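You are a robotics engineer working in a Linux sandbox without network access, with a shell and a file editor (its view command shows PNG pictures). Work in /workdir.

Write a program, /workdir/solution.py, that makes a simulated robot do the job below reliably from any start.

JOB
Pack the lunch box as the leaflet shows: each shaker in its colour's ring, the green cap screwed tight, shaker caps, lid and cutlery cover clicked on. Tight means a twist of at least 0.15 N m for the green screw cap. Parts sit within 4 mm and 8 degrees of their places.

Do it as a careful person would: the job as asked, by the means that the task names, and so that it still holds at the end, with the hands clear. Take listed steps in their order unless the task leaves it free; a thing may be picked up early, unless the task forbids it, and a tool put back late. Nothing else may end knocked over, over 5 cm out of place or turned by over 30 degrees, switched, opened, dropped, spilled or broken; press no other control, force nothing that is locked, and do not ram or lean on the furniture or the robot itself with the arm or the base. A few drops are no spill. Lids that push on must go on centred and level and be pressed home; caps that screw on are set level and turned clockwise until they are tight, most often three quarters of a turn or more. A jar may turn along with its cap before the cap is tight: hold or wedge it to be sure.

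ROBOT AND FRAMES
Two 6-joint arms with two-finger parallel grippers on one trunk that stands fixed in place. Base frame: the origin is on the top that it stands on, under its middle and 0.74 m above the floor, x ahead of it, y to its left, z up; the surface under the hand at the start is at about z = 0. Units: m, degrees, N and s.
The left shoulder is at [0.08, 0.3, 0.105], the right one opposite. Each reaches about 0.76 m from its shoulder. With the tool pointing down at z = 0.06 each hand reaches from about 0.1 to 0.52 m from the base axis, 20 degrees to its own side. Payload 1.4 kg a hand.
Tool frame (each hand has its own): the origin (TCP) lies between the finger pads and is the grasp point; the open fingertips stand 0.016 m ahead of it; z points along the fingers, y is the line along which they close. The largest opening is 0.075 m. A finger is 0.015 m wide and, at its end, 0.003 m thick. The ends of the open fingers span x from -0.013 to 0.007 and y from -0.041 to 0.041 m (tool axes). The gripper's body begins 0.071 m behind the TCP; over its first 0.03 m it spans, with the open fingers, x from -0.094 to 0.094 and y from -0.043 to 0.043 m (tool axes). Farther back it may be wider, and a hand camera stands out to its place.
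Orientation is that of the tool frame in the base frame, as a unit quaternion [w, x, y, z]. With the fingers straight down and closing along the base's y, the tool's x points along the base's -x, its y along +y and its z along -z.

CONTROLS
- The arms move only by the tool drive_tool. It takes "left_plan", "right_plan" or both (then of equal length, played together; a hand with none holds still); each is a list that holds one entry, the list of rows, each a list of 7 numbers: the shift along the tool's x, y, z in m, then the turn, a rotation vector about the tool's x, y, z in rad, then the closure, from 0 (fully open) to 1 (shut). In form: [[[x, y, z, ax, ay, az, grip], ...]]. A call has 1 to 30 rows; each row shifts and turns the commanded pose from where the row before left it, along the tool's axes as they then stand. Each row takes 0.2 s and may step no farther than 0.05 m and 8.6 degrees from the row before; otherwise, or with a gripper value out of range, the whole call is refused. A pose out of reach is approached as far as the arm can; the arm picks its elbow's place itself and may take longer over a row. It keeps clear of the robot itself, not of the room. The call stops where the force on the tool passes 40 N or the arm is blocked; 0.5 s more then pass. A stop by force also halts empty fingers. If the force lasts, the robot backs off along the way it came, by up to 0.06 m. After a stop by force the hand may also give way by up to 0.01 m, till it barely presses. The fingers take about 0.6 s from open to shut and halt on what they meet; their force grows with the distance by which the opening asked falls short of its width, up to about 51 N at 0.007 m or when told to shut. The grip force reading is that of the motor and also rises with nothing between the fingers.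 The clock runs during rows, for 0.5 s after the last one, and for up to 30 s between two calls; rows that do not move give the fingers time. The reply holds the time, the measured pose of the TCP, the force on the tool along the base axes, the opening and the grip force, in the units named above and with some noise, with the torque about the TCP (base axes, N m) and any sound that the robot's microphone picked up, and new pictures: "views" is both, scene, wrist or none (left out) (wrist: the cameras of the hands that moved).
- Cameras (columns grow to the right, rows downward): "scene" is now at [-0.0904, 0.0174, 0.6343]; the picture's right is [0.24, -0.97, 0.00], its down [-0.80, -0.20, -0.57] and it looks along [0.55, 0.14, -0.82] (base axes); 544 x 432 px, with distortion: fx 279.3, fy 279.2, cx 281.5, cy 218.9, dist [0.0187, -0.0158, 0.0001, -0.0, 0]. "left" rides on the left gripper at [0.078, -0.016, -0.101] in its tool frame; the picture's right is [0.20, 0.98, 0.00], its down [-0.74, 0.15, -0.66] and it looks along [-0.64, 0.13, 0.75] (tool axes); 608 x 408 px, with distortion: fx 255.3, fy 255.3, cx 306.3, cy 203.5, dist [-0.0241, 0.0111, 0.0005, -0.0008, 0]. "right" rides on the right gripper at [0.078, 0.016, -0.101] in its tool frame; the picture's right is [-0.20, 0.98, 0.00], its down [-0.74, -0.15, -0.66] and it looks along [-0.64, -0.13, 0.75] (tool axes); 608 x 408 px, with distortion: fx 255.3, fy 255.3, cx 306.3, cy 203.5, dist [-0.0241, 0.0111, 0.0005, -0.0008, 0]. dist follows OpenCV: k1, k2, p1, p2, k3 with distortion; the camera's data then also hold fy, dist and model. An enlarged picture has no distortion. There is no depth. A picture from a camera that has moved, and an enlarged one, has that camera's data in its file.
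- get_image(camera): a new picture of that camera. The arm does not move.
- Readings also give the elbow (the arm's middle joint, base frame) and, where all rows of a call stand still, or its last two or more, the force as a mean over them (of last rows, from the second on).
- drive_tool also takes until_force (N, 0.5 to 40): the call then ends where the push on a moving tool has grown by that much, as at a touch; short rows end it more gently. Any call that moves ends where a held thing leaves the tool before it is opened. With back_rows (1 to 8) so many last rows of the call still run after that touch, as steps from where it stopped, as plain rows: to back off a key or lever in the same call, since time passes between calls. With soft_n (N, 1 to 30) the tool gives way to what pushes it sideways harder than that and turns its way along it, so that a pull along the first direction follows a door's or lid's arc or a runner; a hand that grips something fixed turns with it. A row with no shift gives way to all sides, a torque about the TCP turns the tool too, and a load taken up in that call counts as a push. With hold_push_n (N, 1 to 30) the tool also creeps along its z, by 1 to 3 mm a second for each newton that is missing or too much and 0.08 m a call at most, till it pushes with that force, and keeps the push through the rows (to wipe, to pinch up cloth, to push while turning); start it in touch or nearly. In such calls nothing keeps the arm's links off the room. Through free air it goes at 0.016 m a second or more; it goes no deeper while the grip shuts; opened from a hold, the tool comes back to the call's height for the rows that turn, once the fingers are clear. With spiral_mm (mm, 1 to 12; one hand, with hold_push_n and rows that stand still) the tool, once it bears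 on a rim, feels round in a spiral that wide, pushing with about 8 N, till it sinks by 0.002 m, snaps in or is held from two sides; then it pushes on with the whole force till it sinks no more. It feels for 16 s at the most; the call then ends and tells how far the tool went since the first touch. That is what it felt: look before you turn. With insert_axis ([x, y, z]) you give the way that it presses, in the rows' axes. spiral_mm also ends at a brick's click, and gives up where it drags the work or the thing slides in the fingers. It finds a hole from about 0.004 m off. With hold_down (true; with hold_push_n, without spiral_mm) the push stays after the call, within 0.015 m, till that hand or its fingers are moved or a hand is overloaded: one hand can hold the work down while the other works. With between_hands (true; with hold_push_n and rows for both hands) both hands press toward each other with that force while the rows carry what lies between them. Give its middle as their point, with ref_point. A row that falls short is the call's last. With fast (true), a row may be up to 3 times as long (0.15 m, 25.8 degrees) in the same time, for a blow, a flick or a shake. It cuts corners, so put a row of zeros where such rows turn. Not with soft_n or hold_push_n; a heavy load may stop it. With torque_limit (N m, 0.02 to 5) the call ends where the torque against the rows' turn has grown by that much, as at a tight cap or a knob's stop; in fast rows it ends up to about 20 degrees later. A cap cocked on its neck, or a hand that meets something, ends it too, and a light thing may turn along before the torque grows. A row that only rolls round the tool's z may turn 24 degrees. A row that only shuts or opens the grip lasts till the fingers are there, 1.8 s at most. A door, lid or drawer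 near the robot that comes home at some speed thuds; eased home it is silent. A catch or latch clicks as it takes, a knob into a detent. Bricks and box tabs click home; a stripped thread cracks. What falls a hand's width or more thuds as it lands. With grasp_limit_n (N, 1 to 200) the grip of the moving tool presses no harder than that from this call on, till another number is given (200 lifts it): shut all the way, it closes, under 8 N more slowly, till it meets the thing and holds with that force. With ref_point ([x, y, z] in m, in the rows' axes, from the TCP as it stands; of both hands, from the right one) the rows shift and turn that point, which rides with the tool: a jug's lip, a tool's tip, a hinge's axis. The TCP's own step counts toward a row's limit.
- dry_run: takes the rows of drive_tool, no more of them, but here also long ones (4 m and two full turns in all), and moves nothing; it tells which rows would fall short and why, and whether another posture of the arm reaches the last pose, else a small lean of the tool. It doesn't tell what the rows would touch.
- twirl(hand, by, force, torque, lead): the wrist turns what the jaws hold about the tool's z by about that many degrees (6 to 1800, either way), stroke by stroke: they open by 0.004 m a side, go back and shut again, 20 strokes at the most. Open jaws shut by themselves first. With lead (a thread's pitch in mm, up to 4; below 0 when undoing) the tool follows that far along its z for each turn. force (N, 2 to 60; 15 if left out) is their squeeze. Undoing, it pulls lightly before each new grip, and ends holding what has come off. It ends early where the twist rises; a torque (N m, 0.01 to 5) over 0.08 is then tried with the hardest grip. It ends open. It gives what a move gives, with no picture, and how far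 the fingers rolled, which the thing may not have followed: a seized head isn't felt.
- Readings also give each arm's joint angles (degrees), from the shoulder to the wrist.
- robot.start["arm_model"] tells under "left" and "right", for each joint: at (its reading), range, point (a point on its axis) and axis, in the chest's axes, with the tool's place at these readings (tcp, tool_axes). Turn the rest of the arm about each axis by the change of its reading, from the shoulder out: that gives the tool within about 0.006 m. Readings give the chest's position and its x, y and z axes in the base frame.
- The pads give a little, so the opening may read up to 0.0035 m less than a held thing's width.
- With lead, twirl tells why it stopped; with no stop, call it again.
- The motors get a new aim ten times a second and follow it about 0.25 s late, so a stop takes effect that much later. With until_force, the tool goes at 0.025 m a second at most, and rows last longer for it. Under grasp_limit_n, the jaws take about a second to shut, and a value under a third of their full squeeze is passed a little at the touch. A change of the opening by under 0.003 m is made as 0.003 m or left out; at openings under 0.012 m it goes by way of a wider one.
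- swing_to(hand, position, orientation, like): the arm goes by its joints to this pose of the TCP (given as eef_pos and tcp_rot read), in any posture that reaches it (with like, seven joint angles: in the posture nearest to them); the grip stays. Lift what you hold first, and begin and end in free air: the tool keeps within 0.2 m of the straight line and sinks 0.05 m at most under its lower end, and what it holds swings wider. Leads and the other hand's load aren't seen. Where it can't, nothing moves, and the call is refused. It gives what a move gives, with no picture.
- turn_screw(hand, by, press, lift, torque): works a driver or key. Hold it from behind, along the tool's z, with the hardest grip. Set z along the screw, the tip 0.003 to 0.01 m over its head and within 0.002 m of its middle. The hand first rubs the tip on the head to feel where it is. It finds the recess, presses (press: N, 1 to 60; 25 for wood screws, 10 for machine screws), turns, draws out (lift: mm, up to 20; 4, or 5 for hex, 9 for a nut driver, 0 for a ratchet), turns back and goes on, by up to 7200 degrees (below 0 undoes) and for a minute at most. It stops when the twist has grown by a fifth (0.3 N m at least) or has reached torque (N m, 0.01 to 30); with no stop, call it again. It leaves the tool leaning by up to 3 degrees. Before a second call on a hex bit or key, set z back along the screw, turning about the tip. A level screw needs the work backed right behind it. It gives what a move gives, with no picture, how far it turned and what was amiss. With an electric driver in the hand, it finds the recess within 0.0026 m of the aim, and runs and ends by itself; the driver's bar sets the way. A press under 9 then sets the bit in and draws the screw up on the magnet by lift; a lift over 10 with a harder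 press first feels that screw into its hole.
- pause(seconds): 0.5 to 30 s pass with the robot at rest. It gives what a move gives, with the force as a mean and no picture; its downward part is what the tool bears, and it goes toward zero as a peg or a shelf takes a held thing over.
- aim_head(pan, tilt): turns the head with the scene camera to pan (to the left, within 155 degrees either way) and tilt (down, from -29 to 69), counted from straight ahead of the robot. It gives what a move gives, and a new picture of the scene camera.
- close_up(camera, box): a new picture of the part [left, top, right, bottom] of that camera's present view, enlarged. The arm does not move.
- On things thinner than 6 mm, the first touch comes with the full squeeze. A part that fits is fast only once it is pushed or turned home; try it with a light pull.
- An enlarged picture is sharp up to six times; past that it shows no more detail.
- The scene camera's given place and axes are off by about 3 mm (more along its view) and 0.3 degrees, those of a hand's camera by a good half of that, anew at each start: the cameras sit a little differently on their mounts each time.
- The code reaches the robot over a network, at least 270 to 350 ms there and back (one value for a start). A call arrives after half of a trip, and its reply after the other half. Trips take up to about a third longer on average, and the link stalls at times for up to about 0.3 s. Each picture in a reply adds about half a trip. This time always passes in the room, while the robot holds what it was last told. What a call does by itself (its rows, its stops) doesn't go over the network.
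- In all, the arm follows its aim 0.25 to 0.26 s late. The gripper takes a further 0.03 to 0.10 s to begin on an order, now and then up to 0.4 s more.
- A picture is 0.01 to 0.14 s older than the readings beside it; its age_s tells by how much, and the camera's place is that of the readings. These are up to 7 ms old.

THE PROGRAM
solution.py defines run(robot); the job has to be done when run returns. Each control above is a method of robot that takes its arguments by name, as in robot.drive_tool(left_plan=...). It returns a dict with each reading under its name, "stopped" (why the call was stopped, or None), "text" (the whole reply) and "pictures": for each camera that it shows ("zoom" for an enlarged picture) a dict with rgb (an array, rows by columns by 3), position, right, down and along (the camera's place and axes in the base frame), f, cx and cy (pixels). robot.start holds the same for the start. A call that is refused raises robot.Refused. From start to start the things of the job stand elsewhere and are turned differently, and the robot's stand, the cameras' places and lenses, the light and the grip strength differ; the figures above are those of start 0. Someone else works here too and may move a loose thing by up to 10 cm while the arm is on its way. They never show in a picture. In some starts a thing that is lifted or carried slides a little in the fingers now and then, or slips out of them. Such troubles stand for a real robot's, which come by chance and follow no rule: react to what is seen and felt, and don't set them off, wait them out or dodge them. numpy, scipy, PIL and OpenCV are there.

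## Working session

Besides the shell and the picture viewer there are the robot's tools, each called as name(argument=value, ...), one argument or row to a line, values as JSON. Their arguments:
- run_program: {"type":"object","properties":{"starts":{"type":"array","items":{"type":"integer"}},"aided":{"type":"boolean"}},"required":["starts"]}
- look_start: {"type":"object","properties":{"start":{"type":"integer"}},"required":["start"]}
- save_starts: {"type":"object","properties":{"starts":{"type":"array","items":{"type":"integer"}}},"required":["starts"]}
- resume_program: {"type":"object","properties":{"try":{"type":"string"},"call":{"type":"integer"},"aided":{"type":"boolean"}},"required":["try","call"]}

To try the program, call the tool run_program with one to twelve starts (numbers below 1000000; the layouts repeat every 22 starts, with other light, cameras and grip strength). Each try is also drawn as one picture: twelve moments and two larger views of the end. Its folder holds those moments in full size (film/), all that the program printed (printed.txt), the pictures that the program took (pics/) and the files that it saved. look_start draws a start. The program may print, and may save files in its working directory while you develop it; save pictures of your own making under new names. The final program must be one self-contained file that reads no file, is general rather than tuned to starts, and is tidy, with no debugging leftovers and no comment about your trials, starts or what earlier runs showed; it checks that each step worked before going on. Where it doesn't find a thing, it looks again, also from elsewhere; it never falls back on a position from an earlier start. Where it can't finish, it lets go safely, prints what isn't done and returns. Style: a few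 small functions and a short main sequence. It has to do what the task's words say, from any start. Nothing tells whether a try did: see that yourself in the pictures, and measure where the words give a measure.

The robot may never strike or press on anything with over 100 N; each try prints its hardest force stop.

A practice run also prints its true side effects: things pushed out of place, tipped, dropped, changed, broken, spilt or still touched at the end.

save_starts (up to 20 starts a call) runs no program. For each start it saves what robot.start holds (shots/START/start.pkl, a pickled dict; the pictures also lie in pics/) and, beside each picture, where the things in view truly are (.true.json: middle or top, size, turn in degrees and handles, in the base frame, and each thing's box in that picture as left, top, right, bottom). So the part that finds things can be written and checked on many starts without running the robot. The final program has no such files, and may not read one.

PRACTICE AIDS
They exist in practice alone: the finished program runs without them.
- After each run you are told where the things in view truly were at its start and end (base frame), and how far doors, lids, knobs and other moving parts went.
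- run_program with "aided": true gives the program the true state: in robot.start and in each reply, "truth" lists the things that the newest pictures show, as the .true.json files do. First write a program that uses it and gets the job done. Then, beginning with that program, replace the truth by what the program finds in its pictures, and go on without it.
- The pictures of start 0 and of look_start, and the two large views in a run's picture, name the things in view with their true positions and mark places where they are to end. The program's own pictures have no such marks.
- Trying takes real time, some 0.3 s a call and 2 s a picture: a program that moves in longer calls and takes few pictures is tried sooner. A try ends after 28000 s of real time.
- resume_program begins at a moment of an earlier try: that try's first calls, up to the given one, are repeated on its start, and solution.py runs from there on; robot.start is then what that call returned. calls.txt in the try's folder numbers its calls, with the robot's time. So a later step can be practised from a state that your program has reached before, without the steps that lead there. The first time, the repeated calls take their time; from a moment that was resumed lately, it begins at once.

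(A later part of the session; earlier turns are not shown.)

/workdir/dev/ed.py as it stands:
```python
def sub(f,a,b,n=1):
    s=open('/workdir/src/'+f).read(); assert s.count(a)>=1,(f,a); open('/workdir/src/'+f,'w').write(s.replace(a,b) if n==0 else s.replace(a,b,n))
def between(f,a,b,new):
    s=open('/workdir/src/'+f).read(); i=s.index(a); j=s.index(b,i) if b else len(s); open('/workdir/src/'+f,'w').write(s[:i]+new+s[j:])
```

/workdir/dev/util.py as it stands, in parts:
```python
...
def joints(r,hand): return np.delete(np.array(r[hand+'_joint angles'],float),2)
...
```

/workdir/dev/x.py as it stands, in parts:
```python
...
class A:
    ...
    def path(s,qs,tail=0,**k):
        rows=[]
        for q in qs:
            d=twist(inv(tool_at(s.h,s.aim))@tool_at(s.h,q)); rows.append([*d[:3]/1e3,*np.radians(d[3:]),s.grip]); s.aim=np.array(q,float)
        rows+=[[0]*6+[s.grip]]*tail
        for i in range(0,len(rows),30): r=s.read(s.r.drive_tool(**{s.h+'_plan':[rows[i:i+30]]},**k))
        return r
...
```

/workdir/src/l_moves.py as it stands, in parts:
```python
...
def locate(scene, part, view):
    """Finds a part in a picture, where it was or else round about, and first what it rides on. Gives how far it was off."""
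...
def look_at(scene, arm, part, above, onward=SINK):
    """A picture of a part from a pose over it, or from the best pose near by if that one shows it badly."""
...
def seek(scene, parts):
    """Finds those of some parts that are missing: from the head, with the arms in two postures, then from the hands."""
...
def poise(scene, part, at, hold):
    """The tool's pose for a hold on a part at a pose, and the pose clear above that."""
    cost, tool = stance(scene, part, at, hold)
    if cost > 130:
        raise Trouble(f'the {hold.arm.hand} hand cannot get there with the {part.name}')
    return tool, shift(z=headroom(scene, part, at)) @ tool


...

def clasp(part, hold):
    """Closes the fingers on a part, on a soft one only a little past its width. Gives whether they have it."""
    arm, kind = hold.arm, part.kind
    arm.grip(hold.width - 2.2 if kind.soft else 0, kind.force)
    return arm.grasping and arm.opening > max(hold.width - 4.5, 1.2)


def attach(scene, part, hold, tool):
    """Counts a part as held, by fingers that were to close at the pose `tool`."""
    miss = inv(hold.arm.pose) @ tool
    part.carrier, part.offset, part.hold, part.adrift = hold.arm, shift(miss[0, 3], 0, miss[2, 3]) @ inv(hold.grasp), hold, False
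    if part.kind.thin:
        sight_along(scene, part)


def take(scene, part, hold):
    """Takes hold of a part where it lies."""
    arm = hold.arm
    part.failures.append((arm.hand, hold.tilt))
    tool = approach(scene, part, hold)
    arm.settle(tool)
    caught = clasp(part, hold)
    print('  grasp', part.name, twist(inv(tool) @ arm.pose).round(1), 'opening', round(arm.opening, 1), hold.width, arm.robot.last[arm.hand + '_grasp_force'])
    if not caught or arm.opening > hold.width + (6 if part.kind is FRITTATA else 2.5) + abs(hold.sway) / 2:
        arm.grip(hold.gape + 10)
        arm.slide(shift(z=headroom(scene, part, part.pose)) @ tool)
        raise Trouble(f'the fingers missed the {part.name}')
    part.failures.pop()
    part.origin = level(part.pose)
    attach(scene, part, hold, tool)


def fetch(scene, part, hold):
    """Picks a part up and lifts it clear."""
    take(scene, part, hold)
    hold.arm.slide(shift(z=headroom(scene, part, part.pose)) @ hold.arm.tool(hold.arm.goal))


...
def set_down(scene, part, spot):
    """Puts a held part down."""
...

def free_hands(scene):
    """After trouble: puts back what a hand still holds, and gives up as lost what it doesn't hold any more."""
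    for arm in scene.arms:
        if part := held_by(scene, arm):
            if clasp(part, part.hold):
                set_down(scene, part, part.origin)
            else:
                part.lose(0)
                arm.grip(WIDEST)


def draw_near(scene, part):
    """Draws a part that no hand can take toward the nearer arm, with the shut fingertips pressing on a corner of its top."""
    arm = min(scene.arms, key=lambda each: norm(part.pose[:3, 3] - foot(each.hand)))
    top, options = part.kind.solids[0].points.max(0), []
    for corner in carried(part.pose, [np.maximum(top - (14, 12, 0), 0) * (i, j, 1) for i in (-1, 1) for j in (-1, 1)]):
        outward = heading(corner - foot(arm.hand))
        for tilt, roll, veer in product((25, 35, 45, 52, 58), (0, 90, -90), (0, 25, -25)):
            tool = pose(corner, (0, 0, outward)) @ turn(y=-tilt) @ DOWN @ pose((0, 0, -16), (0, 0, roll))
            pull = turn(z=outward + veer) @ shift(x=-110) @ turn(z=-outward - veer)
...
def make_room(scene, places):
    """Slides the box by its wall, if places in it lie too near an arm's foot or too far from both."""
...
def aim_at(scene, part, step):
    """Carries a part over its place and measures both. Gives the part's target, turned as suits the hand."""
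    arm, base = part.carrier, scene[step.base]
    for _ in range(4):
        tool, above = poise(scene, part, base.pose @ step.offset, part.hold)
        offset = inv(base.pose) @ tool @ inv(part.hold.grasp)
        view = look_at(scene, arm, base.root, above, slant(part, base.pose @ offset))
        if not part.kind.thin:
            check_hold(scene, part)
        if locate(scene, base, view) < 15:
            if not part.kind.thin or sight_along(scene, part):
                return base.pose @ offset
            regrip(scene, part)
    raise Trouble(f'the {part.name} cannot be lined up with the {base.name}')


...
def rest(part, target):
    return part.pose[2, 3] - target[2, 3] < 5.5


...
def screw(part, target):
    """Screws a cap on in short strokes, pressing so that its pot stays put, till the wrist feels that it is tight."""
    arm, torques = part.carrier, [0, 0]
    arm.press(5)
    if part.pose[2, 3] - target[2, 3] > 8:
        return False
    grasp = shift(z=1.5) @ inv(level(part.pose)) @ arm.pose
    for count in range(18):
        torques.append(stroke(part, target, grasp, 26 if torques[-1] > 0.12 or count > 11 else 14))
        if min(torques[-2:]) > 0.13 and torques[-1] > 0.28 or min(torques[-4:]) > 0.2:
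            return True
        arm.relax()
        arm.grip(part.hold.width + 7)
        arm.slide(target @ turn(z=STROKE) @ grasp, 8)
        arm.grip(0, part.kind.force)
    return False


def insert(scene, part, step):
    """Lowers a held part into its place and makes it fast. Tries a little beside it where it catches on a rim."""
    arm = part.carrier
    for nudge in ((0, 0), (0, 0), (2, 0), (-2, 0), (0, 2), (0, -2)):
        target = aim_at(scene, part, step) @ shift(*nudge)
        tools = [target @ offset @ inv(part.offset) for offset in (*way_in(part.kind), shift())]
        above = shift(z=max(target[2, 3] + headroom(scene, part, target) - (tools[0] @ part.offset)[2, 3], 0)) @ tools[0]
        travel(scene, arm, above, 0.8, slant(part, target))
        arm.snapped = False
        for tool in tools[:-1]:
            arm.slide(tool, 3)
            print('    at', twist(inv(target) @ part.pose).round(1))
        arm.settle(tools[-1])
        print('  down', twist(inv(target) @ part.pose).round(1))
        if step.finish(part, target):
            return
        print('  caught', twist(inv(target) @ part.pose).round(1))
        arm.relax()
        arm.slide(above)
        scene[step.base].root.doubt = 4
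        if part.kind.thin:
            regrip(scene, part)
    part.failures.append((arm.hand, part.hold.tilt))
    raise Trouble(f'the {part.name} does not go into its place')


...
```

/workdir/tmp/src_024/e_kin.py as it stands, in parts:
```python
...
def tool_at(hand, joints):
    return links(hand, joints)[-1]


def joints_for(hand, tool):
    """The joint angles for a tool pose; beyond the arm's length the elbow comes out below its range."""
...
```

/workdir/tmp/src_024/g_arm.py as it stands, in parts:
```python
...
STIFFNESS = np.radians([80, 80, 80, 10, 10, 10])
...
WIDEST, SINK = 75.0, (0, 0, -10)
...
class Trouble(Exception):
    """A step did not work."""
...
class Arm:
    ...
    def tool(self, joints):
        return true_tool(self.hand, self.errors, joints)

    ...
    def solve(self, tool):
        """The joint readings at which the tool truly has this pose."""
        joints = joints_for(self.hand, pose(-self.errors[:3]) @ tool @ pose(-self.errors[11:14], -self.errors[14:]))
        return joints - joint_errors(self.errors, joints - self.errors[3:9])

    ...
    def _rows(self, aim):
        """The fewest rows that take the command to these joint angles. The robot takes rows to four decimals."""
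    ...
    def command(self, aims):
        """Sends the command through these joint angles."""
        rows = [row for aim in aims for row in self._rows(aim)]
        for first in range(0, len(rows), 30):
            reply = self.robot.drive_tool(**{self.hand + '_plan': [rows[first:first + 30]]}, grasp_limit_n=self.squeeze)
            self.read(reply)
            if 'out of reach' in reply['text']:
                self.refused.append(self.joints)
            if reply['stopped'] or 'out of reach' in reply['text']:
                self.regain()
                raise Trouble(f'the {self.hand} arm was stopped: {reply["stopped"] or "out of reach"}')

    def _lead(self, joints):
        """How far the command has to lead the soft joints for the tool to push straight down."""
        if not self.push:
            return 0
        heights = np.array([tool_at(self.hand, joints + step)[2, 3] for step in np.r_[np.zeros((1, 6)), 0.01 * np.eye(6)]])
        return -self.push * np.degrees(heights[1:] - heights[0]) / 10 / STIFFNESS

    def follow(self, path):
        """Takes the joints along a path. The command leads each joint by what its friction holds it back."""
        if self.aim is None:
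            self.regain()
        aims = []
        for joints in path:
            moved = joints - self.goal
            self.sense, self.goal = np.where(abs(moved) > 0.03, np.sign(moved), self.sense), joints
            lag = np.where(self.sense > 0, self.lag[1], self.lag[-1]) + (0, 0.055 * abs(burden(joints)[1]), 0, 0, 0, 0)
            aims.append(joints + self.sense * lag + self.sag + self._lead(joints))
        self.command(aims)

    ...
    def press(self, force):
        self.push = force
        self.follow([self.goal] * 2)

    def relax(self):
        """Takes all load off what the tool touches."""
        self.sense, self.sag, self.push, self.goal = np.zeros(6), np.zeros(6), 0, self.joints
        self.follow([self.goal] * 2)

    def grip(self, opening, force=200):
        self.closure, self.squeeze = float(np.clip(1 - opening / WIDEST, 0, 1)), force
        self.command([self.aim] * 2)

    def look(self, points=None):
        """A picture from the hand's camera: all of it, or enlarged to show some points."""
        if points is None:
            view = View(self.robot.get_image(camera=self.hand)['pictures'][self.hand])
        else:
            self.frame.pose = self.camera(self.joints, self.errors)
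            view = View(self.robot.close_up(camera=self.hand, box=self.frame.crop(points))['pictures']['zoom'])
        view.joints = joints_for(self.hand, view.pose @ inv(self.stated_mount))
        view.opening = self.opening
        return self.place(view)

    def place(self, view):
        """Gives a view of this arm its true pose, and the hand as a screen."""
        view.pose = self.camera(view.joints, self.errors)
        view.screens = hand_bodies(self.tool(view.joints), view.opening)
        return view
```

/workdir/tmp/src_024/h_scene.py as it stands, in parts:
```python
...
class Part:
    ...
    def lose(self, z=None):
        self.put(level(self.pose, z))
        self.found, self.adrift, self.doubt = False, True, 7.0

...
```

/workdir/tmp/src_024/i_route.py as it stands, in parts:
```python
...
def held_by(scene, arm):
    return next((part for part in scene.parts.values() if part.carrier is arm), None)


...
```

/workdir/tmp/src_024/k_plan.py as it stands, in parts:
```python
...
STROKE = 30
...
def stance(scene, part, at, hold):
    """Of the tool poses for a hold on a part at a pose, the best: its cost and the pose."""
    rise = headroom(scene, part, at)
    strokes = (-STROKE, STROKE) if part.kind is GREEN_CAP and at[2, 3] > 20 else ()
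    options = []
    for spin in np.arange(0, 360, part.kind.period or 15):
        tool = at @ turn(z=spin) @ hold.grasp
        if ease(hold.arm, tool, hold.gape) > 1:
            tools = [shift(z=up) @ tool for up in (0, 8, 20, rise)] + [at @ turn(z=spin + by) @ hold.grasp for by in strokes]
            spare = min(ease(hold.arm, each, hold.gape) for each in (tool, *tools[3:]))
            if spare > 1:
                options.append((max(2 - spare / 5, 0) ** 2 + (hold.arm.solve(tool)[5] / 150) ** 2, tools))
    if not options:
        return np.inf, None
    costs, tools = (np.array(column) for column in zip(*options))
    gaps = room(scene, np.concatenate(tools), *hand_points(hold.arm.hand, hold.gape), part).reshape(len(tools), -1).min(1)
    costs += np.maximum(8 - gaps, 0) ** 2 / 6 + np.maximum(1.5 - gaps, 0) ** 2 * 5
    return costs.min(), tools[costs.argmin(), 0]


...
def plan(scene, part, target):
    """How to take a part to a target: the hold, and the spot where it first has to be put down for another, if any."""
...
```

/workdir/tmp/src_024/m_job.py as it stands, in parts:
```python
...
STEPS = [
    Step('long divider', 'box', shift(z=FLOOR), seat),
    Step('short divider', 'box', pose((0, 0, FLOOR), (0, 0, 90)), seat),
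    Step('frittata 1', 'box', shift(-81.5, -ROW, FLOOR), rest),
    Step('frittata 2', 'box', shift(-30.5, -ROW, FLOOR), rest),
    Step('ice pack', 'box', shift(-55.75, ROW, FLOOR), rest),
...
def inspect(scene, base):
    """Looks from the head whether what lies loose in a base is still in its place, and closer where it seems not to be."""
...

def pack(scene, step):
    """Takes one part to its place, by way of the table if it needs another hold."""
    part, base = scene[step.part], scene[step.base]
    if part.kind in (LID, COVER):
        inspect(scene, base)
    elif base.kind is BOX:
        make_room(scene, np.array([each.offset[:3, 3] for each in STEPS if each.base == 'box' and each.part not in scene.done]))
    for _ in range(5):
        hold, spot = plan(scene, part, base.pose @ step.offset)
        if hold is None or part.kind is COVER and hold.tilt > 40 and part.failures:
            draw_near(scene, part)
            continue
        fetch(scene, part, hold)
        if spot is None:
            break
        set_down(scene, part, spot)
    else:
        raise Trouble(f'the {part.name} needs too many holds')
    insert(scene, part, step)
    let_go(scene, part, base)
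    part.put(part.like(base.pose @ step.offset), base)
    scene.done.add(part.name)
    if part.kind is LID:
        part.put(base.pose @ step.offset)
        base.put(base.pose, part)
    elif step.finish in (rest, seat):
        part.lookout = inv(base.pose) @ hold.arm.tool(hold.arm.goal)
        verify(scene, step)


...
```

View /workdir/tmp/a.png

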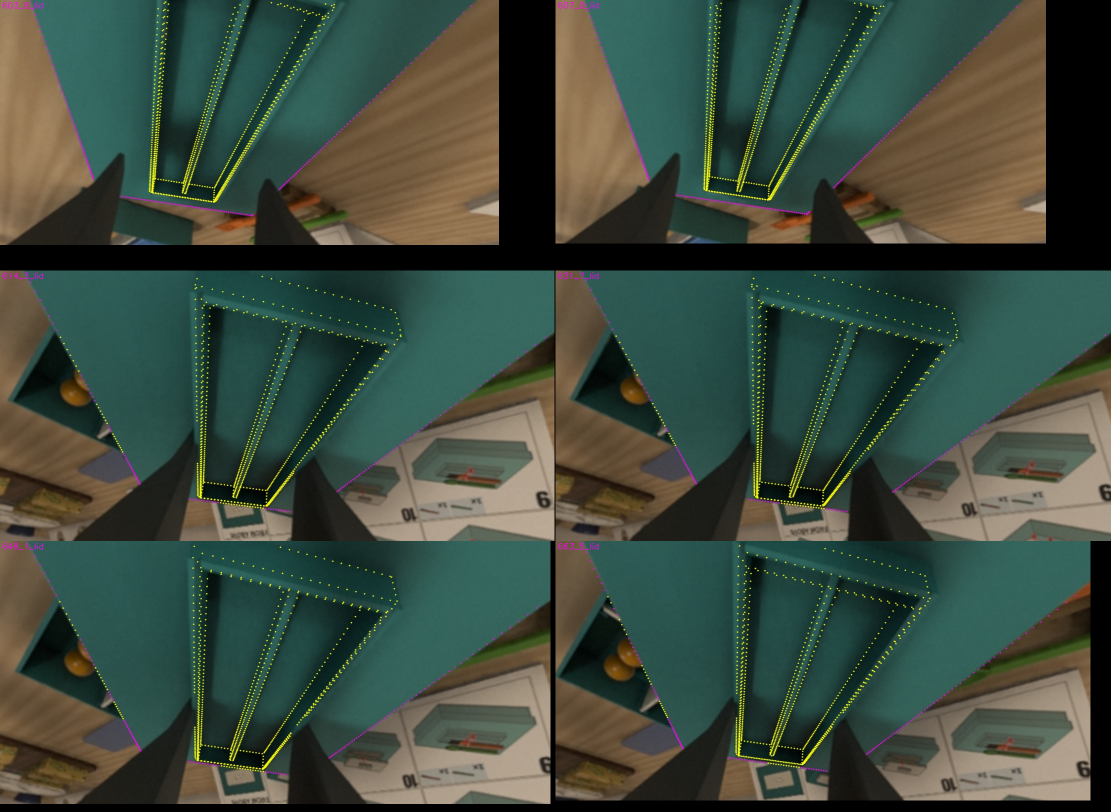

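```bash
cd /workdir; cat dev/ed.py; cp -r src tmp/src_024b; python3 - <<'E'
import sys; sys.path.insert(0,'dev')
from ed import *
# arm: steady readings, pose from the pictures, give
sub('g_arm.py',"""        view.joints = joints_for(self.hand, view.pose @ inv(self.stated_mount))
""","""        self.joints = view.joints = joints_for(self.hand, view.pose @ inv(self.stated_mount))
""")
sub('g_arm.py','''        """Sends the command through these joint angles."""
        rows = [row for aim in aims for row in self._rows(aim)]
''','''        """Sends the command through these joint angles, and lets the arm come to rest."""
        rows = [row for aim in [*aims, aims[-1], aims[-1]] for row in self._rows(aim)]
''')
between('g_arm.py','    def _lead(self, joints):','    def follow(self, path):','''    def lead(self, joints, force):
        """How far the command has to lead the soft joints for the tool to push straight down."""
        heights = np.array([tool_at(self.hand, joints + step)[2, 3] for step in np.r_[np.zeros((1, 6)), 0.01 * np.eye(6)]])
        return -force * np.degrees(heights[1:] - heights[0]) / 10 / STIFFNESS

    def give(self, joints, force):
        """How far the command lies from the tool during such a push. From about 140 mm on the robot calls it blocked."""
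        return norm((tool_at(self.hand, joints + self.lead(joints, force)) - tool_at(self.hand, joints))[:3, 3])

''')
sub('g_arm.py',"self.sag + self._lead(joints))","self.sag + (self.push and self.lead(joints, self.push)))")
sub('g_arm.py',"""        self.push = force
        self.follow([self.goal] * 2)""","""        self.push = force
        self.follow([self.goal])""")
sub('g_arm.py',"""0, self.joints
        self.follow([self.goal] * 2)""","""0, self.joints
        self.follow([self.goal])""")
sub('g_arm.py',"self.command([self.aim] * 2)","self.command([self.aim])")
sub('k_plan.py',"""    strokes = (-STROKE, STROKE) if part.kind is GREEN_CAP and at[2, 3] > 20 else ()
""","""    pressed = part.kind in (BLACK_CAP, WHITE_CAP, GREEN_CAP, LID, COVER) and at[2, 3] > 25
    strokes = (-STROKE, STROKE) if part.kind is GREEN_CAP and pressed else ()
""")
sub('k_plan.py',"""                options.append((max(2 - spare / 5, 0) ** 2 + (hold.arm.solve(tool)[5] / 150) ** 2, tools))
""","""                joints = hold.arm.solve(tool)
                soft = pressed and np.clip(hold.arm.give(joints, 30) - 100, 0, 50) ** 2 / 60
                options.append((max(2 - spare / 5, 0) ** 2 + (joints[5] / 150) ** 2 + soft, tools))
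""")
between('l_moves.py','def clasp(part, hold):','def attach(','''def has(hold):
    """Whether the fingers feel something that fits a hold."""
    return hold.arm.grasping and hold.arm.opening > max(hold.width - 4.5, 1.2)


''')
sub('l_moves.py',"    caught = clasp(part, hold)\n","    arm.grip(hold.width - min(0.9 + 0.3 * len(part.failures), 1.8) if part.kind.soft else 0, part.kind.force)\n")
sub('l_moves.py',"if not caught or arm.opening","if not has(hold) or arm.opening")
sub('l_moves.py','''"""Takes hold of a part where it lies."""''','''"""Takes hold of a part where it lies. On a soft one the fingers close only a little past its width."""''')
sub('l_moves.py',"    clasp(part, hold)\n    attach","    arm.grip(0, part.kind.force)\n    attach")
between('l_moves.py','def free_hands(scene):','def draw_near(','''def free_hands(scene, but=None):
    """After trouble: puts back what a hand still holds, and gives up as lost what it doesn't hold any more."""
    for arm in scene.arms:
        if part := held_by(scene, arm):
            arm.relax()
            if not has(part.hold):
                part.lose(0)
                arm.grip(WIDEST)
            elif part is not but:
                set_down(scene, part, part.origin)


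''')
sub('l_moves.py',"""        if locate(scene, base, view) < 15:
""","""        before = base.pose
        off = locate(scene, base, view)
        if part.kind is LID and off < 5:
            base.put(before)
        if off < 15:
""")
between('m_job.py','def pack(scene, step):',"    insert(scene, part, step)",'''def bring(scene, step):
    """Gets a part into a hand that can take it to its place, by way of the table if it needs another hold."""
    part, base = scene[step.part], scene[step.base]
    for _ in range(5):
        hold, spot = plan(scene, part, base.pose @ step.offset)
        if hold is None or part.kind is COVER and hold.tilt > 40 and part.failures:
            draw_near(scene, part)
            continue
        if part.kind is LID and spot is None:  # The lid in the hand will hide most of the box.
            locate(scene, base, look_at(scene, hold.arm, base, poise(scene, part, base.pose @ step.offset, hold)[1]))
        fetch(scene, part, hold)
        if spot is None:
            return
        set_down(scene, part, spot)
    raise Trouble(f'the {part.name} needs too many holds')


def pack(scene, step):
    """Takes one part to its place."""
    part, base = scene[step.part], scene[step.base]
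    if part.carrier not in scene.arms:
        if part.kind in (LID, COVER):
            inspect(scene, base)
        elif base.kind is BOX:
            make_room(scene, np.array([each.offset[:3, 3] for each in STEPS if each.base == 'box' and each.part not in scene.done]))
        bring(scene, step)
''')
sub('m_job.py',"inv(base.pose) @ hold.arm.tool(hold.arm.goal)","inv(base.pose) @ part.hold.arm.tool(part.hold.arm.goal)")
sub('m_job.py',"""            free_hands(scene)
            seek(""","""            free_hands(scene, scene[step.part].kind.thin and scene[step.part])
            seek(""")
E
cat solution.py; cat dev/lib.py | head -30; cat tmp/dry.py
```

```text
def sub(f,a,b,n=1):
    s=open('/workdir/src/'+f).read(); assert s.count(a)>=1,(f,a); open('/workdir/src/'+f,'w').write(s.replace(a,b) if n==0 else s.replace(a,b,n))
def between(f,a,b,new):
    s=open('/workdir/src/'+f).read(); i=s.index(a); j=s.index(b,i) if b else len(s); open('/workdir/src/'+f,'w').write(s[:i]+new+s[j:])
import sys; sys.path.insert(0,'/workdir/dev')
from harness import *
@main
def run(R):
    scene=R.scene=Scene(R)
    get_ready(scene); save(scene,'calibrated')
    R.aim_head(pan=heading(scene['box'].pose[:,3]-HEAD)*.6,tilt=55)
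    log('survey',survey_errors(R,scene))
    work(scene); finish(scene)
import glob,os
os.environ.setdefault('OMP_NUM_THREADS','1'); os.environ.setdefault('OPENBLAS_NUM_THREADS','1')
for _f in sorted(glob.glob('/workdir/src/*.py')): exec(compile(open(_f).read(),_f,'exec'))
import pickle,time,json
from mont import mont,plot
np.set_printoptions(precision=2,suppress=True,linewidth=170)
def draw(view,items,s=2,crop=None):
    im=cv2.resize(view.rgb,None,fx=s,fy=s,interpolation=cv2.INTER_CUBIC); allp=[]
    for k,(solids,at) in enumerate(items):
        o=Outline(view,solids,at,[it for j,it in enumerate(items) if j!=k],most=900)
        for p,c in zip(view.pixels(carried(at,o.points)),o.coloured):
            cv2.circle(im,(int((p[0]*s+(s-1)/2)*16),int((p[1]*s+(s-1)/2)*16)),14,(255,0,255) if c else (255,255,0),-1,cv2.LINE_AA,4); allp.append(p*s)
    if crop and allp:
        lo=np.maximum(np.min(allp,0)-crop,0).astype(int); hi=(np.max(allp,0)+crop).astype(int); im=im[lo[1]:hi[1],lo[0]:hi[0]]
    return im
def truth_pose(t): return pose(np.r_[1000*np.array(t['centre'][:2]),1000*t['foot_top_z'][0]],(0,0,t['yaw']))
def reading(r,h):
    q=r[h+'_tcp_rot']; return pose(1000*np.array(r[h+'_eef_pos']),Rotation.from_quat([q[1],q[2],q[3],q[0]]).as_rotvec(degrees=True))
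def load_pic(f):
    p=json.load(open(f[:-4]+'.json')); p['rgb']=cv2.imread(f)[:,:,::-1].copy(); return p
def ortho(views,z=10,x=(-150,750),y=(-650,1000),s=2):
    X,Y=np.meshgrid(np.arange(x[1],x[0],-s),np.arange(y[1],y[0],-s),indexing='ij'); P=np.stack([X,Y,np.full(X.shape,z)],-1)
    out=np.zeros(X.shape+(3,),np.uint8); best=np.zeros(X.shape)
    for v in views:
        uv=v.pixels(P); w=np.minimum(uv,v.size-uv).min(-1); im=cv2.remap(v.rgb,*np.float32(uv).transpose(2,0,1),cv2.INTER_LINEAR)
        m=w>best; out[m]=im[m]; best[m]=w[m]
    return out
"""dry.py N...: runs the job's logic on a layout with perfect arms and sight."""
import sys; sys.path.insert(0,'/workdir/dev')
from lib import *
import lib,re
G=lib.__dict__
class Fake:
    n=0; last={'left_grasp_force':0,'right_grasp_force':0,'left_contact_force':0,'right_contact_force':0}
    def __init__(s,st): s.start=pickle.load(open('shots/%d/start.pkl'%st,'rb'))
    def mark(s,*a): pass
def layout(st):
    if os.path.exists('tmp/layout%d.pkl'%st): return pickle.load(open('tmp/layout%d.pkl'%st,'rb'))
    f=[f for f in sorted(glob.glob('runs/*_start%d/ck_calibrated.pkl'%st))][-1]
    return {n:p['offset'] for n,p in pickle.load(open(f,'rb'))['parts'].items() if p.get('found',True)}
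def follow(s,path):
    s.robot.n+=1; s.aim=s.goal=s.joints=path[-1]
    if slack(np.array(path)).min()<-1.5: out.append('!range %s'%np.array(path)[slack(np.array(path)).argmin()].round())
    if min(crowding(j,s.gape) for j in path)<-8: out.append('!crowd %.0f'%min(crowding(j,s.gape) for j in path))
    s.snapped|=s.push>15; s.grasping=True; s.torque=.4
    if s.closure<1: s.opening=75*(1-s.closure)
def grip(s,opening,force=200):
    s.robot.n+=1; s.closure=1-opening/75; s.opening=opening or getattr(s,'wanted',0); s.grasping=True
Arm.follow,Arm.grip=follow,grip
def look(s,points=None): s.robot.n+=1
Arm.look=look
_take=take
def take(scene,part,hold): hold.arm.wanted=hold.width; _take(scene,part,hold)
G.update(take=take,locate=lambda *a:0,keep_up=lambda *a:0,check_hold=lambda *a:0,sight_along=lambda *a:1,verify=lambda *a:0,inspect=lambda *a:0,seek=lambda *a:0)
def pr(*a):
    t=' '.join(map(str,a))
    if a[0]=='plan': out.append('| %s %.0f %s%s%s'%(a[1].replace(' divider','D').replace('frittata ','F').replace('tomato ','T').replace(' shaker',''),a[2],a[3] and a[3][0][0],a[3] and a[3][1],'' if a[4] is None else '*'))
    elif a[0]=='TROUBLE' or 'Not done' in t or a[0] in('room','draw'): out.append('!!'+t)
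    elif 'blur' in t and V: out.append('b%s'%a[2])
    elif 'side view' in t and V: out.append('>%s'%a[1])
G['print']=pr
V='-v' in sys.argv
def make(st):
    scene=Scene(Fake(st))
    for n,o in layout(st).items():
        if o is not None: scene[n].put(o)
    for a in scene.arms: a.goal=a.joints=a.aim=TUCKED.copy()
    scene.stake_out()
    return scene
if __name__=='__main__':
  for st in [int(a) for a in sys.argv[1:] if a[0]!='-']:
    out=[]; scene=make(st); t=time.time()
    for s in STEPS:
        if not scene[s.part].known: out.append('?'+s.part); scene.done.add(s.part)
    b=scene['box'].pose
    while True:
        work(scene); left=[s for s in STEPS if s.part not in scene.done]
        if not left: break
        s=left[0]; scene[s.part].put(scene[s.base].pose@s.offset,scene[s.base]); scene.done.add(s.part); out.append('FAILED')
    finish(scene)
    o=[x for k,x in enumerate(out) if x not in out[max(0,k-3):k] or x[0] in 'b>']
    print(st,twist(b)[[0,1,5]].round(),'%.0fs'%(time.time()-t),scene.robot.n,'calls',' '.join(o))
```

```bash
cd /workdir; python3 - <<'E'
import sys; sys.path.insert(0,'dev')
from ed import *
sub('l_moves.py',"""    arm.grip(0, part.kind.force)
    attach(""","""    arm.grip(0, part.kind.force)
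    if not has(hold):
        raise Trouble(f'the {part.name} has fallen over')
    attach(""")
E
(python3 tmp/dry.py 1 6 13 > tmp/d1.txt 2>&1 &  python3 tmp/dry.py 4 0 2 > tmp/d2.txt 2>&1; wait); cat tmp/d1.txt tmp/d2.txt
```

```text
1 [309. 271. -87.] 37s 355 calls | longD 3 l0.0 | shortD 2 l0.0 | F1 10 l24.0 | F2 4 l0.0 | ice pack 4 l0.0 | T1 2 l0.0 | T2 15 l0.0 | T3 7 l12.0 | pepper 2 l0.0 | salt 1 l12.0 | pot 2 l0.0 | black cap 1 l0.0 | white cap 10 r-12.0* | white cap 0 l0.0 | green cap 2 l0.0 | lid 0 l0.0 | spoon 19 l0.0 | fork 19 l0.0 | cover 10 l45.0
6 [243. 364. 131.] 27s 350 calls !!room [-12. -36.  -0.   0.  -0. -10.] [46.  0.] left 0 | longD 2 l0.0 | shortD 2 l0.0 | F1 4 l0.0 | F2 10 l24.0 | ice pack 4 l0.0 | T1 17 l45.13 | T2 1 l0.0 | T3 9 l0.13 | pepper 2 l0.0 | salt 2 l0.0 | pot 2 l0.0 | black cap 3 l24.0 | white cap 0 l0.0 | green cap 1 l0.0 | lid 1 l12.0 | spoon 22 l12.0 | fork 19 l12.0 | cover 10 l45.0
13 [203. 458. -94.] 26s 375 calls !!room [-48. -36.   0.  -0.   0.  50.] [66.  0.] left 0 | longD 3 l0.0 | shortD 2 l0.0 | F1 4 l12.0 | F2 4 l0.0 | ice pack 18 l24.14* | ice pack 4 l0.0 | T1 1 l0.0 | T2 1 l0.0 | T3 15 l0.0 | pepper 2 l0.0 | salt 0 l0.0 | pot 2 l0.0 | black cap 2 l-12.0 | white cap 0 l0.0 | green cap 1 l0.0 | lid 1 l-12.0 | spoon 22 l24.0 | fork 19 l12.0 !!draw 5.75 [-46.  54.  56.  24.  93. -87.] [476. 805.  55.] [-99. -47.] | cover 10 l45.0
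4 [ 322. -128.  -89.] 27s 355 calls | longD 3 r0.0 | shortD 2 r0.0 | F1 4 r12.0 | F2 4 r0.0 | ice pack 4 r0.0 | T1 1 r0.0 | T2 4 r-12.0 | T3 1 r0.0 | pepper 2 r0.0 | salt 0 r0.0 | pot 2 r0.0 | black cap 2 r-12.0 | white cap 1 r-12.0 | green cap 1 r0.0 | lid 3 r24.0 | spoon 22 l24.0 | fork 22 l24.0 | cover 9 l12.0* | cover 0 r0.0
0 [308. 248. -97.] 23s 338 calls ?frittata 2 | longD 3 l0.0 | shortD 2 l0.0 | F1 4 l0.0 | ice pack 11 l35.0 | T1 6 r24.0 | T2 7 r35.0 | T3 3 l0.0 | pepper 2 l0.0 | salt 0 l0.0 | pot 2 l0.0 | black cap 3 l24.0 | white cap 0 l0.0 | green cap 1 l0.0 | lid 0 l0.0 | spoon 19 l0.0 | fork 18 l0.0 | cover 17 l45.0* | cover 0 l0.0
2 [240. 330. 179.] 29s 380 calls !!room [-48.  -0.  -0.   0.  -0. -90.] [106.   0.] left 0 | longD 3 l0.0 | shortD 2 l0.0 | F1 12 r0.0* | F1 4 l0.0 | F2 5 l0.0 | ice pack 4 l0.0 | T1 1 l0.0 | T2 11 l12.13 | T3 1 l0.0 | pepper 4 l0.0 | salt 0 l0.0 | pot 2 l0.0 | black cap 1 l0.0 | white cap 0 l0.0 | green cap 1 l0.0 | lid 0 l0.0 | spoon 19 l0.0 | fork 19 l0.0 | cover 19 l45.0* | cover 0 l0.0
```

```bash
cd /workdir; rm -rf tmp/src_025; cp -r src tmp/src_025; df -h /workdir | tail -1; du -sh runs
```

```text
/dev/vda        252G  4.7G   77G   6% /
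3.2G	runs
```

run_program(
  starts=[15,17,19,49,51,52,50,79],
  aided=true,
)

```text
start 15: the program ran to its end; ended at 2147 s after 892 calls; force stops 0; side effects: none; picture: runs/025_start15/film.png
truly, at the start (base frame, m): lunch box middle [0.298, 0.319, 0.021], turned -82.0 degrees; long divider middle [0.491, 0.242, 0.024], turned -93.0 degrees; short divider middle [0.447, 0.245, 0.024], turned -93.0 degrees; ice pack middle [0.32, 0.004, 0.018], turned -75.0 degrees; frittata square middle [0.603, -0.12, 0.015], turned 100.0 degrees; frittata square middle [0.567, -0.044, 0.015], turned 22.0 degrees; orange tomato middle [0.353, -0.137, 0.012], turned 180.0 degrees; orange tomato middle [0.376, -0.091, 0.012], turned -96.0 degrees; orange tomato middle [0.312, -0.087, 0.012], turned 95.0 degrees; dressing pot middle [0.222, -0.022, 0.022], turned 72.0 degrees; salt shaker middle [0.213, 0.159, 0.022], turned 77.0 degrees; pepper shaker middle [0.297, 0.143, 0.022], turned -42.0 degrees; travel fork middle [0.368, 0.538, 0.016], turned -95.0 degrees; travel spoon middle [0.421, 0.534, 0.016], turned -95.0 degrees; green screw cap middle [0.139, 0.146, 0.008], turned 147.0 degrees; white shaker cap middle [0.188, -0.11, 0.006], turned 150.0 degrees
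truly, at the end (base frame, m): lunch box middle [0.295, 0.319, 0.021], turned -84.0 degrees; travel fork middle [0.281, 0.317, 0.063], turned -84.0 degrees; travel spoon middle [0.307, 0.319, 0.063], turned -84.0 degrees; lunch box lid middle [0.295, 0.319, 0.054], turned -84.0 degrees; cutlery cover middle [0.295, 0.319, 0.077], turned -84.0 degrees; frittata wedge middle [0.272, -0.38, 0.025], turned 0.0 degrees; serving platter middle [0.365, -0.59, 0.008], turned -90.0 degrees; cutlery rest middle [0.395, 0.539, 0.006], turned -95.0 degrees; frittata wedge middle [0.272, -0.3, 0.025], turned 0.0 degrees
calls 892 t 2147.2 cpu 95 MB 271

start 17: the program ran to its end; ended at 1530 s after 654 calls; force stops 2, the hardest at 42 N; side effects: none; picture: runs/025_start17/film.png
truly, at the start (base frame, m): lunch box middle [0.301, 0.306, 0.021], turned -88.0 degrees; long divider middle [0.479, 0.322, 0.024], turned -102.0 degrees; short divider middle [0.436, 0.331, 0.024], turned -102.0 degrees; ice pack middle [0.136, 0.162, 0.018], turned 180.0 degrees; frittata square middle [0.431, 0.159, 0.019], turned 36.0 degrees; frittata square middle [0.567, 0.01, 0.015], turned 27.0 degrees; orange tomato middle [0.454, 0.053, 0.012], turned -82.0 degrees; orange tomato middle [0.414, -0.036, 0.012], turned 23.0 degrees; orange tomato middle [0.298, -0.058, 0.012], turned -88.0 degrees; dressing pot middle [0.281, 0.114, 0.022], turned -131.0 degrees; salt shaker middle [0.133, -0.076, 0.022], turned -55.0 degrees; pepper shaker middle [0.27, 0.009, 0.022], turned -27.0 degrees; travel fork middle [0.427, 0.54, 0.016], turned -92.0 degrees; travel spoon middle [0.479, 0.538, 0.016], turned -92.0 degrees; white shaker cap middle [0.63, 0.024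, 0.006], turned -155.0 degrees; black shaker cap middle [0.202, 0.014, 0.006], turned 26.0 degrees
truly, at the end (base frame, m): lunch box middle [0.302, 0.304, 0.021], turned -88.0 degrees; long divider middle [0.302, 0.304, 0.022], turned 92.0 degrees; orange tomato middle [0.27, 0.214, 0.016], turned 4.0 degrees; pepper shaker middle [0.342, 0.211, 0.026], turned 92.0 degrees; white shaker cap middle [0.644, 0.03, 0.012], turned 60.0 degrees; serving platter middle [0.365, -0.54, 0.008], turned -90.0 degrees; frittata wedge middle [0.272, -0.33, 0.025], turned 0.0 degrees; tomato dish middle [0.24, -0.815, 0.005], turned -90.0 degrees
calls 654 t 1529.8 cpu 88 MB 292

start 19: the program ran to its end; ended at 1921 s after 784 calls; force stops 1, the hardest at 41 N; side effects: none; picture: runs/025_start19/film.png
truly, at the start (base frame, m): lunch box middle [0.31, 0.164, 0.021], turned -84.0 degrees; long divider middle [0.487, 0.118, 0.024], turned -94.0 degrees; short divider middle [0.443, 0.121, 0.024], turned -94.0 degrees; ice pack middle [0.251, -0.02, 0.018], turned -86.0 degrees; frittata square middle [0.444, -0.24, 0.015], turned -13.0 degrees; frittata square middle [0.418, -0.133, 0.021], turned -24.0 degrees; orange tomato middle [0.212, -0.101, 0.012], turned -89.0 degrees; orange tomato middle [0.616, -0.157, 0.012], turned 74.0 degrees; orange tomato middle [0.157, -0.056, 0.012], turned 95.0 degrees; dressing pot middle [0.165, 0.094, 0.022], turned -169.0 degrees; salt shaker middle [0.33, 0.009, 0.022], turned -83.0 degrees; pepper shaker middle [0.188, -0.269, 0.022], turned 17.0 degrees; travel fork middle [0.402, 0.424, 0.016], turned -98.0 degrees; travel spoon middle [0.455, 0.417, 0.016], turned -98.0 degrees; green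 screw cap middle [0.132, 0.028, 0.008], turned 17.0 degrees; white shaker cap middle [0.277, -0.109, 0.006], turned 126.0 degrees
truly, at the end (base frame, m): lunch box middle [0.308, 0.164, 0.021], turned -84.0 degrees; travel fork middle [0.295, 0.162, 0.063], turned -84.0 degrees; travel spoon middle [0.32, 0.163, 0.063], turned -85.0 degrees; lunch box lid middle [0.308, 0.164, 0.054], turned -84.0 degrees; cutlery cover middle [0.308, 0.164, 0.077], turned 96.0 degrees; frittata wedge middle [0.272, -0.48, 0.025], turned 0.0 degrees; frittata wedge middle [0.272, -0.4, 0.025], turned 0.0 degrees; frittata wedge middle [0.404, -0.48, 0.025], turned 180.0 degrees; frittata board middle [0.338, -0.4, 0.006], turned -90.0 degrees; frittata wedge middle [0.272, -0.32, 0.025], turned 0.0 degrees; serving platter middle [0.365, -0.69, 0.008], turned -90.0 degrees; pepper tin middle [0.16, 0.845, 0.009], turned 4.0 degrees; frittata wedge middle [0.404, -0.4, 0.025], turned 180.0 degrees
calls 784 t 1921.2 cpu 89 MB 271

start 49: the program ran to its end; ended at 1788 s after 720 calls; force stops 0; side effects: none; picture: runs/025_start49/film.png
truly, at the start (base frame, m): lunch box middle [0.243, 0.207, 0.021], turned 177.0 degrees; long divider middle [0.453, 0.167, 0.024], turned -108.0 degrees; short divider middle [0.411, 0.181, 0.024], turned -108.0 degrees; ice pack middle [0.181, -0.206, 0.018], turned 17.0 degrees; frittata square middle [0.39, -0.093, 0.021], turned -72.0 degrees; frittata square middle [0.28, 0.02, 0.015], turned -88.0 degrees; orange tomato middle [0.331, -0.074, 0.012], turned 92.0 degrees; orange tomato middle [0.322, -0.122, 0.012], turned -72.0 degrees; orange tomato middle [0.105, -0.084, 0.012], turned 172.0 degrees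; dressing pot middle [0.35, -0.192, 0.022], turned 160.0 degrees; salt shaker middle [0.226, 0.005, 0.022], turned 175.0 degrees; pepper shaker middle [0.245, -0.049, 0.022], turned -59.0 degrees; travel fork middle [0.352, 0.407, 0.016], turned -122.0 degrees; travel spoon middle [0.396, 0.379, 0.016], turned -122.0 degrees; green screw cap middle [0.356, 0.049, 0.008], turned 171.0 degrees; white shaker cap middle [0.434, -0.218, 0.006], turned 10.0 degrees
truly, at the end (base frame, m): lunch box middle [0.267, 0.202, 0.021], turned -136.0 degrees; travel fork middle [0.257, 0.212, 0.063], turned -136.0 degrees; travel spoon middle [0.277, 0.193, 0.063], turned -136.0 degrees; lunch box lid middle [0.267, 0.202, 0.054], turned 44.0 degrees; cutlery cover middle [0.267, 0.202, 0.077], turned 44.0 degrees; frittata wedge middle [0.272, -0.48, 0.025], turned 0.0 degrees; frittata wedge middle [0.272, -0.4, 0.025], turned 0.0 degrees; frittata wedge middle [0.404, -0.48, 0.025], turned 180.0 degrees; frittata board middle [0.338, -0.4, 0.006], turned -90.0 degrees; frittata wedge middle [0.272, -0.32, 0.025], turned 0.0 degrees; serving platter middle [0.365, -0.69, 0.008], turned -90.0 degrees; frittata wedge middle [0.404, -0.4, 0.025], turned 180.0 degrees; pepper tin middle [0.16, 0.845, 0.009], turned 4.0 degrees; cutlery rest middle [0.375, 0.395, 0.006], turned -122.0 degrees
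calls 720 t 1787.6 cpu 94 MB 271

start 51: the program ran to its end; ended at 2046 s after 834 calls; force stops 0; side effects: none; picture: runs/025_start51/film.png
truly, at the start (base frame, m): lunch box middle [0.3, 0.132, 0.021], turned -91.0 degrees; long divider middle [0.487, 0.163, 0.024], turned -77.0 degrees; short divider middle [0.444, 0.153, 0.024], turned -77.0 degrees; ice pack middle [0.315, -0.055, 0.018], turned -90.0 degrees; frittata square middle [0.431, -0.011, 0.019], turned 37.0 degrees; frittata square middle [0.25, -0.063, 0.015], turned -98.0 degrees; orange tomato middle [0.576, -0.112, 0.012], turned -27.0 degrees; orange tomato middle [0.508, -0.128, 0.018], turned -76.0 degrees; orange tomato middle [0.362, -0.218, 0.012], turned -68.0 degrees; dressing pot middle [0.136, 0.048, 0.022], turned -99.0 degrees; salt shaker middle [0.252, -0.143, 0.022], turned 76.0 degrees; pepper shaker middle [0.542, -0.226, 0.022], turned -44.0 degrees; travel fork middle [0.428, 0.376, 0.016], turned -69.0 degrees; travel spoon middle [0.478, 0.395, 0.016], turned -69.0 degrees; green screw cap middle [0.148, 0.175, 0.008], turned -144.0 degrees; white shaker cap middle [0.114, -0.156, 0.006], turned -32.0 degrees
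truly, at the end (base frame, m): lunch box middle [0.298, 0.132, 0.021], turned -93.0 degrees; travel fork middle [0.285, 0.131, 0.063], turned -94.0 degrees; travel spoon middle [0.312, 0.13, 0.063], turned -94.0 degrees; lunch box lid middle [0.298, 0.132, 0.054], turned 87.0 degrees; cutlery cover middle [0.298, 0.132, 0.077], turned 87.0 degrees; frittata wedge middle [0.272, -0.48, 0.025], turned 0.0 degrees; frittata wedge middle [0.272, -0.4, 0.025], turned 0.0 degrees; frittata wedge middle [0.404, -0.48, 0.025], turned 180.0 degrees; serving platter middle [0.365, -0.69, 0.008], turned -90.0 degrees; frittata board middle [0.338, -0.4, 0.006], turned -90.0 degrees; pepper tin middle [0.16, 0.845, 0.009], turned 4.0 degrees; frittata wedge middle [0.272, -0.32, 0.025], turned 0.0 degrees; frittata wedge middle [0.404, -0.4, 0.025], turned 180.0 degrees
calls 834 t 2045.4 cpu 81 MB 273

start 52: the program ran to its end; ended at 3263 s after 1400 calls; force stops 0; side effects: none; picture: runs/025_start52/film.png
truly, at the start (base frame, m): lunch box middle [0.312, 0.055, 0.021], turned -90.0 degrees; long divider middle [0.486, 0.061, 0.024], turned -88.0 degrees; short divider middle [0.442, 0.06, 0.024], turned -88.0 degrees; ice pack middle [0.592, -0.343, 0.018], turned -111.0 degrees; frittata square middle [0.387, -0.344, 0.015], turned 108.0 degrees; frittata square middle [0.273, -0.116, 0.015], turned 112.0 degrees; orange tomato middle [0.484, -0.314, 0.012], turned -17.0 degrees; orange tomato middle [0.326, -0.242, 0.012], turned 84.0 degrees; orange tomato middle [0.224, -0.197, 0.012], turned 118.0 degrees; dressing pot middle [0.175, 0.123, 0.022], turned -97.0 degrees; salt shaker middle [0.186, -0.111, 0.022], turned 106.0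 degrees; pepper shaker middle [0.249, -0.264, 0.022], turned -56.0 degrees; travel fork middle [0.43, 0.309, 0.016], turned -99.0 degrees; travel spoon middle [0.482, 0.301, 0.016], turned -99.0 degrees; green screw cap middle [0.255, -0.335, 0.008], turned 165.0 degrees; white shaker cap middle [0.175, -0.171, 0.006], turned 20.0 degrees
truly, at the end (base frame, m): lunch box middle [0.309, 0.052, 0.021], turned -90.0 degrees; travel fork middle [0.296, 0.052, 0.063], turned -90.0 degrees; travel spoon middle [0.322, 0.052, 0.063], turned -90.0 degrees; lunch box lid middle [0.309, 0.052, 0.054], turned 90.0 degrees; cutlery cover middle [0.309, 0.052, 0.077], turned 90.0 degrees; divider holder middle [0.461, 0.06, 0.009], turned -88.0 degrees; frittata plate middle [0.4, -0.185, 0.003], turned -90.0 degrees; cutlery rest middle [0.456, 0.308, 0.006], turned -99.0 degrees; leaflet middle [0.636, 0.0, 0.133], turned -89.0 degrees; tomato dish middle [0.488, -0.195, 0.005], turned -90.0 degrees; frittata wedge middle [0.272, -0.5, 0.025], turned 0.0 degrees; frittata wedge middle [0.272, -0.42, 0.025], turned 0.0 degrees; frittata board middle [0.338, -0.5, 0.006], turned -90.0 degrees; frittata wedge middle [0.404, -0.58, 0.025], turned 180.0 degrees; frittata wedge middle [0.404, -0.5, 0.025], turned 180.0 degrees; frittata wedge middle [0.404, -0.42, 0.025], turned 180.0 degrees
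orkdir/src/i_route.py", line 95, in stow
    arm.follow([*route(scene, arm, near), near, far, posture])
    ~~~~~~~~~~^^^^^^^^^^^^^^^^^^^^^^^^^^^^^^^^^^^^^^^^^^^^^^^^
  File "/workdir/src/g_arm.py", line 128, in follow
    self.command(aims)
    ~~~~~~~~~~~~^^^^^^
  File "/workdir/src/g_arm.py", line 101, in command
    reply = self.robot.drive_tool(**{self.hand + '_plan': [rows[first:first + 30]]}, grasp_limit_n=self.squeeze)
  File "/workdir/dev/harness.py", line 26, in f
    if s.n>s.cap: raise KeyboardInterrupt('cap')
                  ^^^^^^^^^^^^^^^^^^^^^^^^^^^^^^
KeyboardInterrupt: cap

calls 1401 t 3262.4 cpu 125 MB 314

start 50: the program ran to its end; ended at 2087 s after 880 calls; force stops 0; side effects: none; picture: runs/025_start50/film.png
truly, at the start (base frame, m): lunch box middle [0.251, 0.362, 0.021], turned 132.0 degrees; long divider middle [0.483, 0.363, 0.024], turned -84.0 degrees; short divider middle [0.439, 0.358, 0.024], turned -84.0 degrees; ice pack middle [0.172, 0.15, 0.018], turned -169.0 degrees; frittata square middle [0.381, 0.096, 0.021], turned -40.0 degrees; frittata square middle [0.463, -0.032, 0.015], turned 157.0 degrees; orange tomato middle [0.469, 0.131, 0.018], turned 25.0 degrees; orange tomato middle [0.644, 0.079, 0.012], turned -162.0 degrees; orange tomato middle [0.425, 0.237, 0.012], turned -26.0 degrees; dressing pot middle [0.285, -0.048, 0.022], turned 94.0 degrees; salt shaker middle [0.063, 0.064, 0.022], turned 171.0 degrees; pepper shaker middle [0.124, -0.032, 0.022], turned -144.0 degrees; travel fork middle [0.416, 0.583, 0.016], turned -87.0 degrees; travel spoon middle [0.469, 0.586, 0.016], turned -87.0 degrees; green screw cap middle [0.332, 0.19, 0.008], turned -88.0 degrees; white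 shaker cap middle [0.275, 0.078, 0.006], turned -115.0 degrees
truly, at the end (base frame, m): lunch box middle [0.263, 0.379, 0.021], turned 121.0 degrees; travel fork middle [0.275, 0.384, 0.063], turned 121.0 degrees; travel spoon middle [0.253, 0.37, 0.063], turned 122.0 degrees; lunch box lid middle [0.263, 0.379, 0.054], turned 121.0 degrees; cutlery cover middle [0.263, 0.379, 0.077], turned -59.0 degrees; tomato dish middle [0.24, -0.765, 0.005], turned -90.0 degrees; cutlery rest middle [0.442, 0.587, 0.006], turned -87.0 degrees
calls 880 t 2087.0 cpu 84 MB 298

start 79: the program ran to its end; ended at 1396 s after 577 calls; force stops 0; side effects: lb tomato0 broken; picture: runs/025_start79/film.png
truly, at the start (base frame, m): lunch box middle [0.195, 0.459, 0.021], turned -94.0 degrees; long divider middle [0.489, 0.422, 0.024], turned -83.0 degrees; short divider middle [0.445, 0.416, 0.024], turned -83.0 degrees; ice pack middle [0.589, 0.123, 0.018], turned 92.0 degrees; frittata square middle [0.37, 0.3, 0.021], turned -44.0 degrees; frittata square middle [0.403, 0.111, 0.015], turned -163.0 degrees; orange tomato middle [0.319, 0.191, 0.012], turned 17.0 degrees; orange tomato middle [0.39, 0.204, 0.018], turned -67.0 degrees; orange tomato middle [0.229, 0.082, 0.012], turned 163.0 degrees; dressing pot middle [0.256, 0.214, 0.022], turned -126.0 degrees; salt shaker middle [0.18, 0.051, 0.022], turned 51.0 degrees; pepper shaker middle [0.252, 0.286, 0.022], turned 22.0 degrees; travel fork middle [0.365, 0.674, 0.016], turned -118.0 degrees; travel spoon middle [0.412, 0.65, 0.016], turned -118.0 degrees; green screw cap middle [0.072, 0.13, 0.008], turned -111.0 degrees; white shaker cap middle [0.313, 0.457, 0.006], turned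 -139.0 degrees
truly, at the end (base frame, m): orange tomato middle [0.292, 0.199, 0.01], turned 126.0 degrees; orange tomato middle [0.39, 0.204, 0.018], turned -67.0 degrees; salt shaker middle [0.18, 0.051, 0.022], turned 51.0 degrees; pepper shaker middle [0.23, 0.296, 0.01], turned 64.0 degrees; tomato dish middle [0.24, -0.665, 0.005], turned -90.0 degrees; serving platter middle [0.365, -0.39, 0.008], turned -90.0 degrees
calls 577 t 1396.3 cpu 99 MB 290
```

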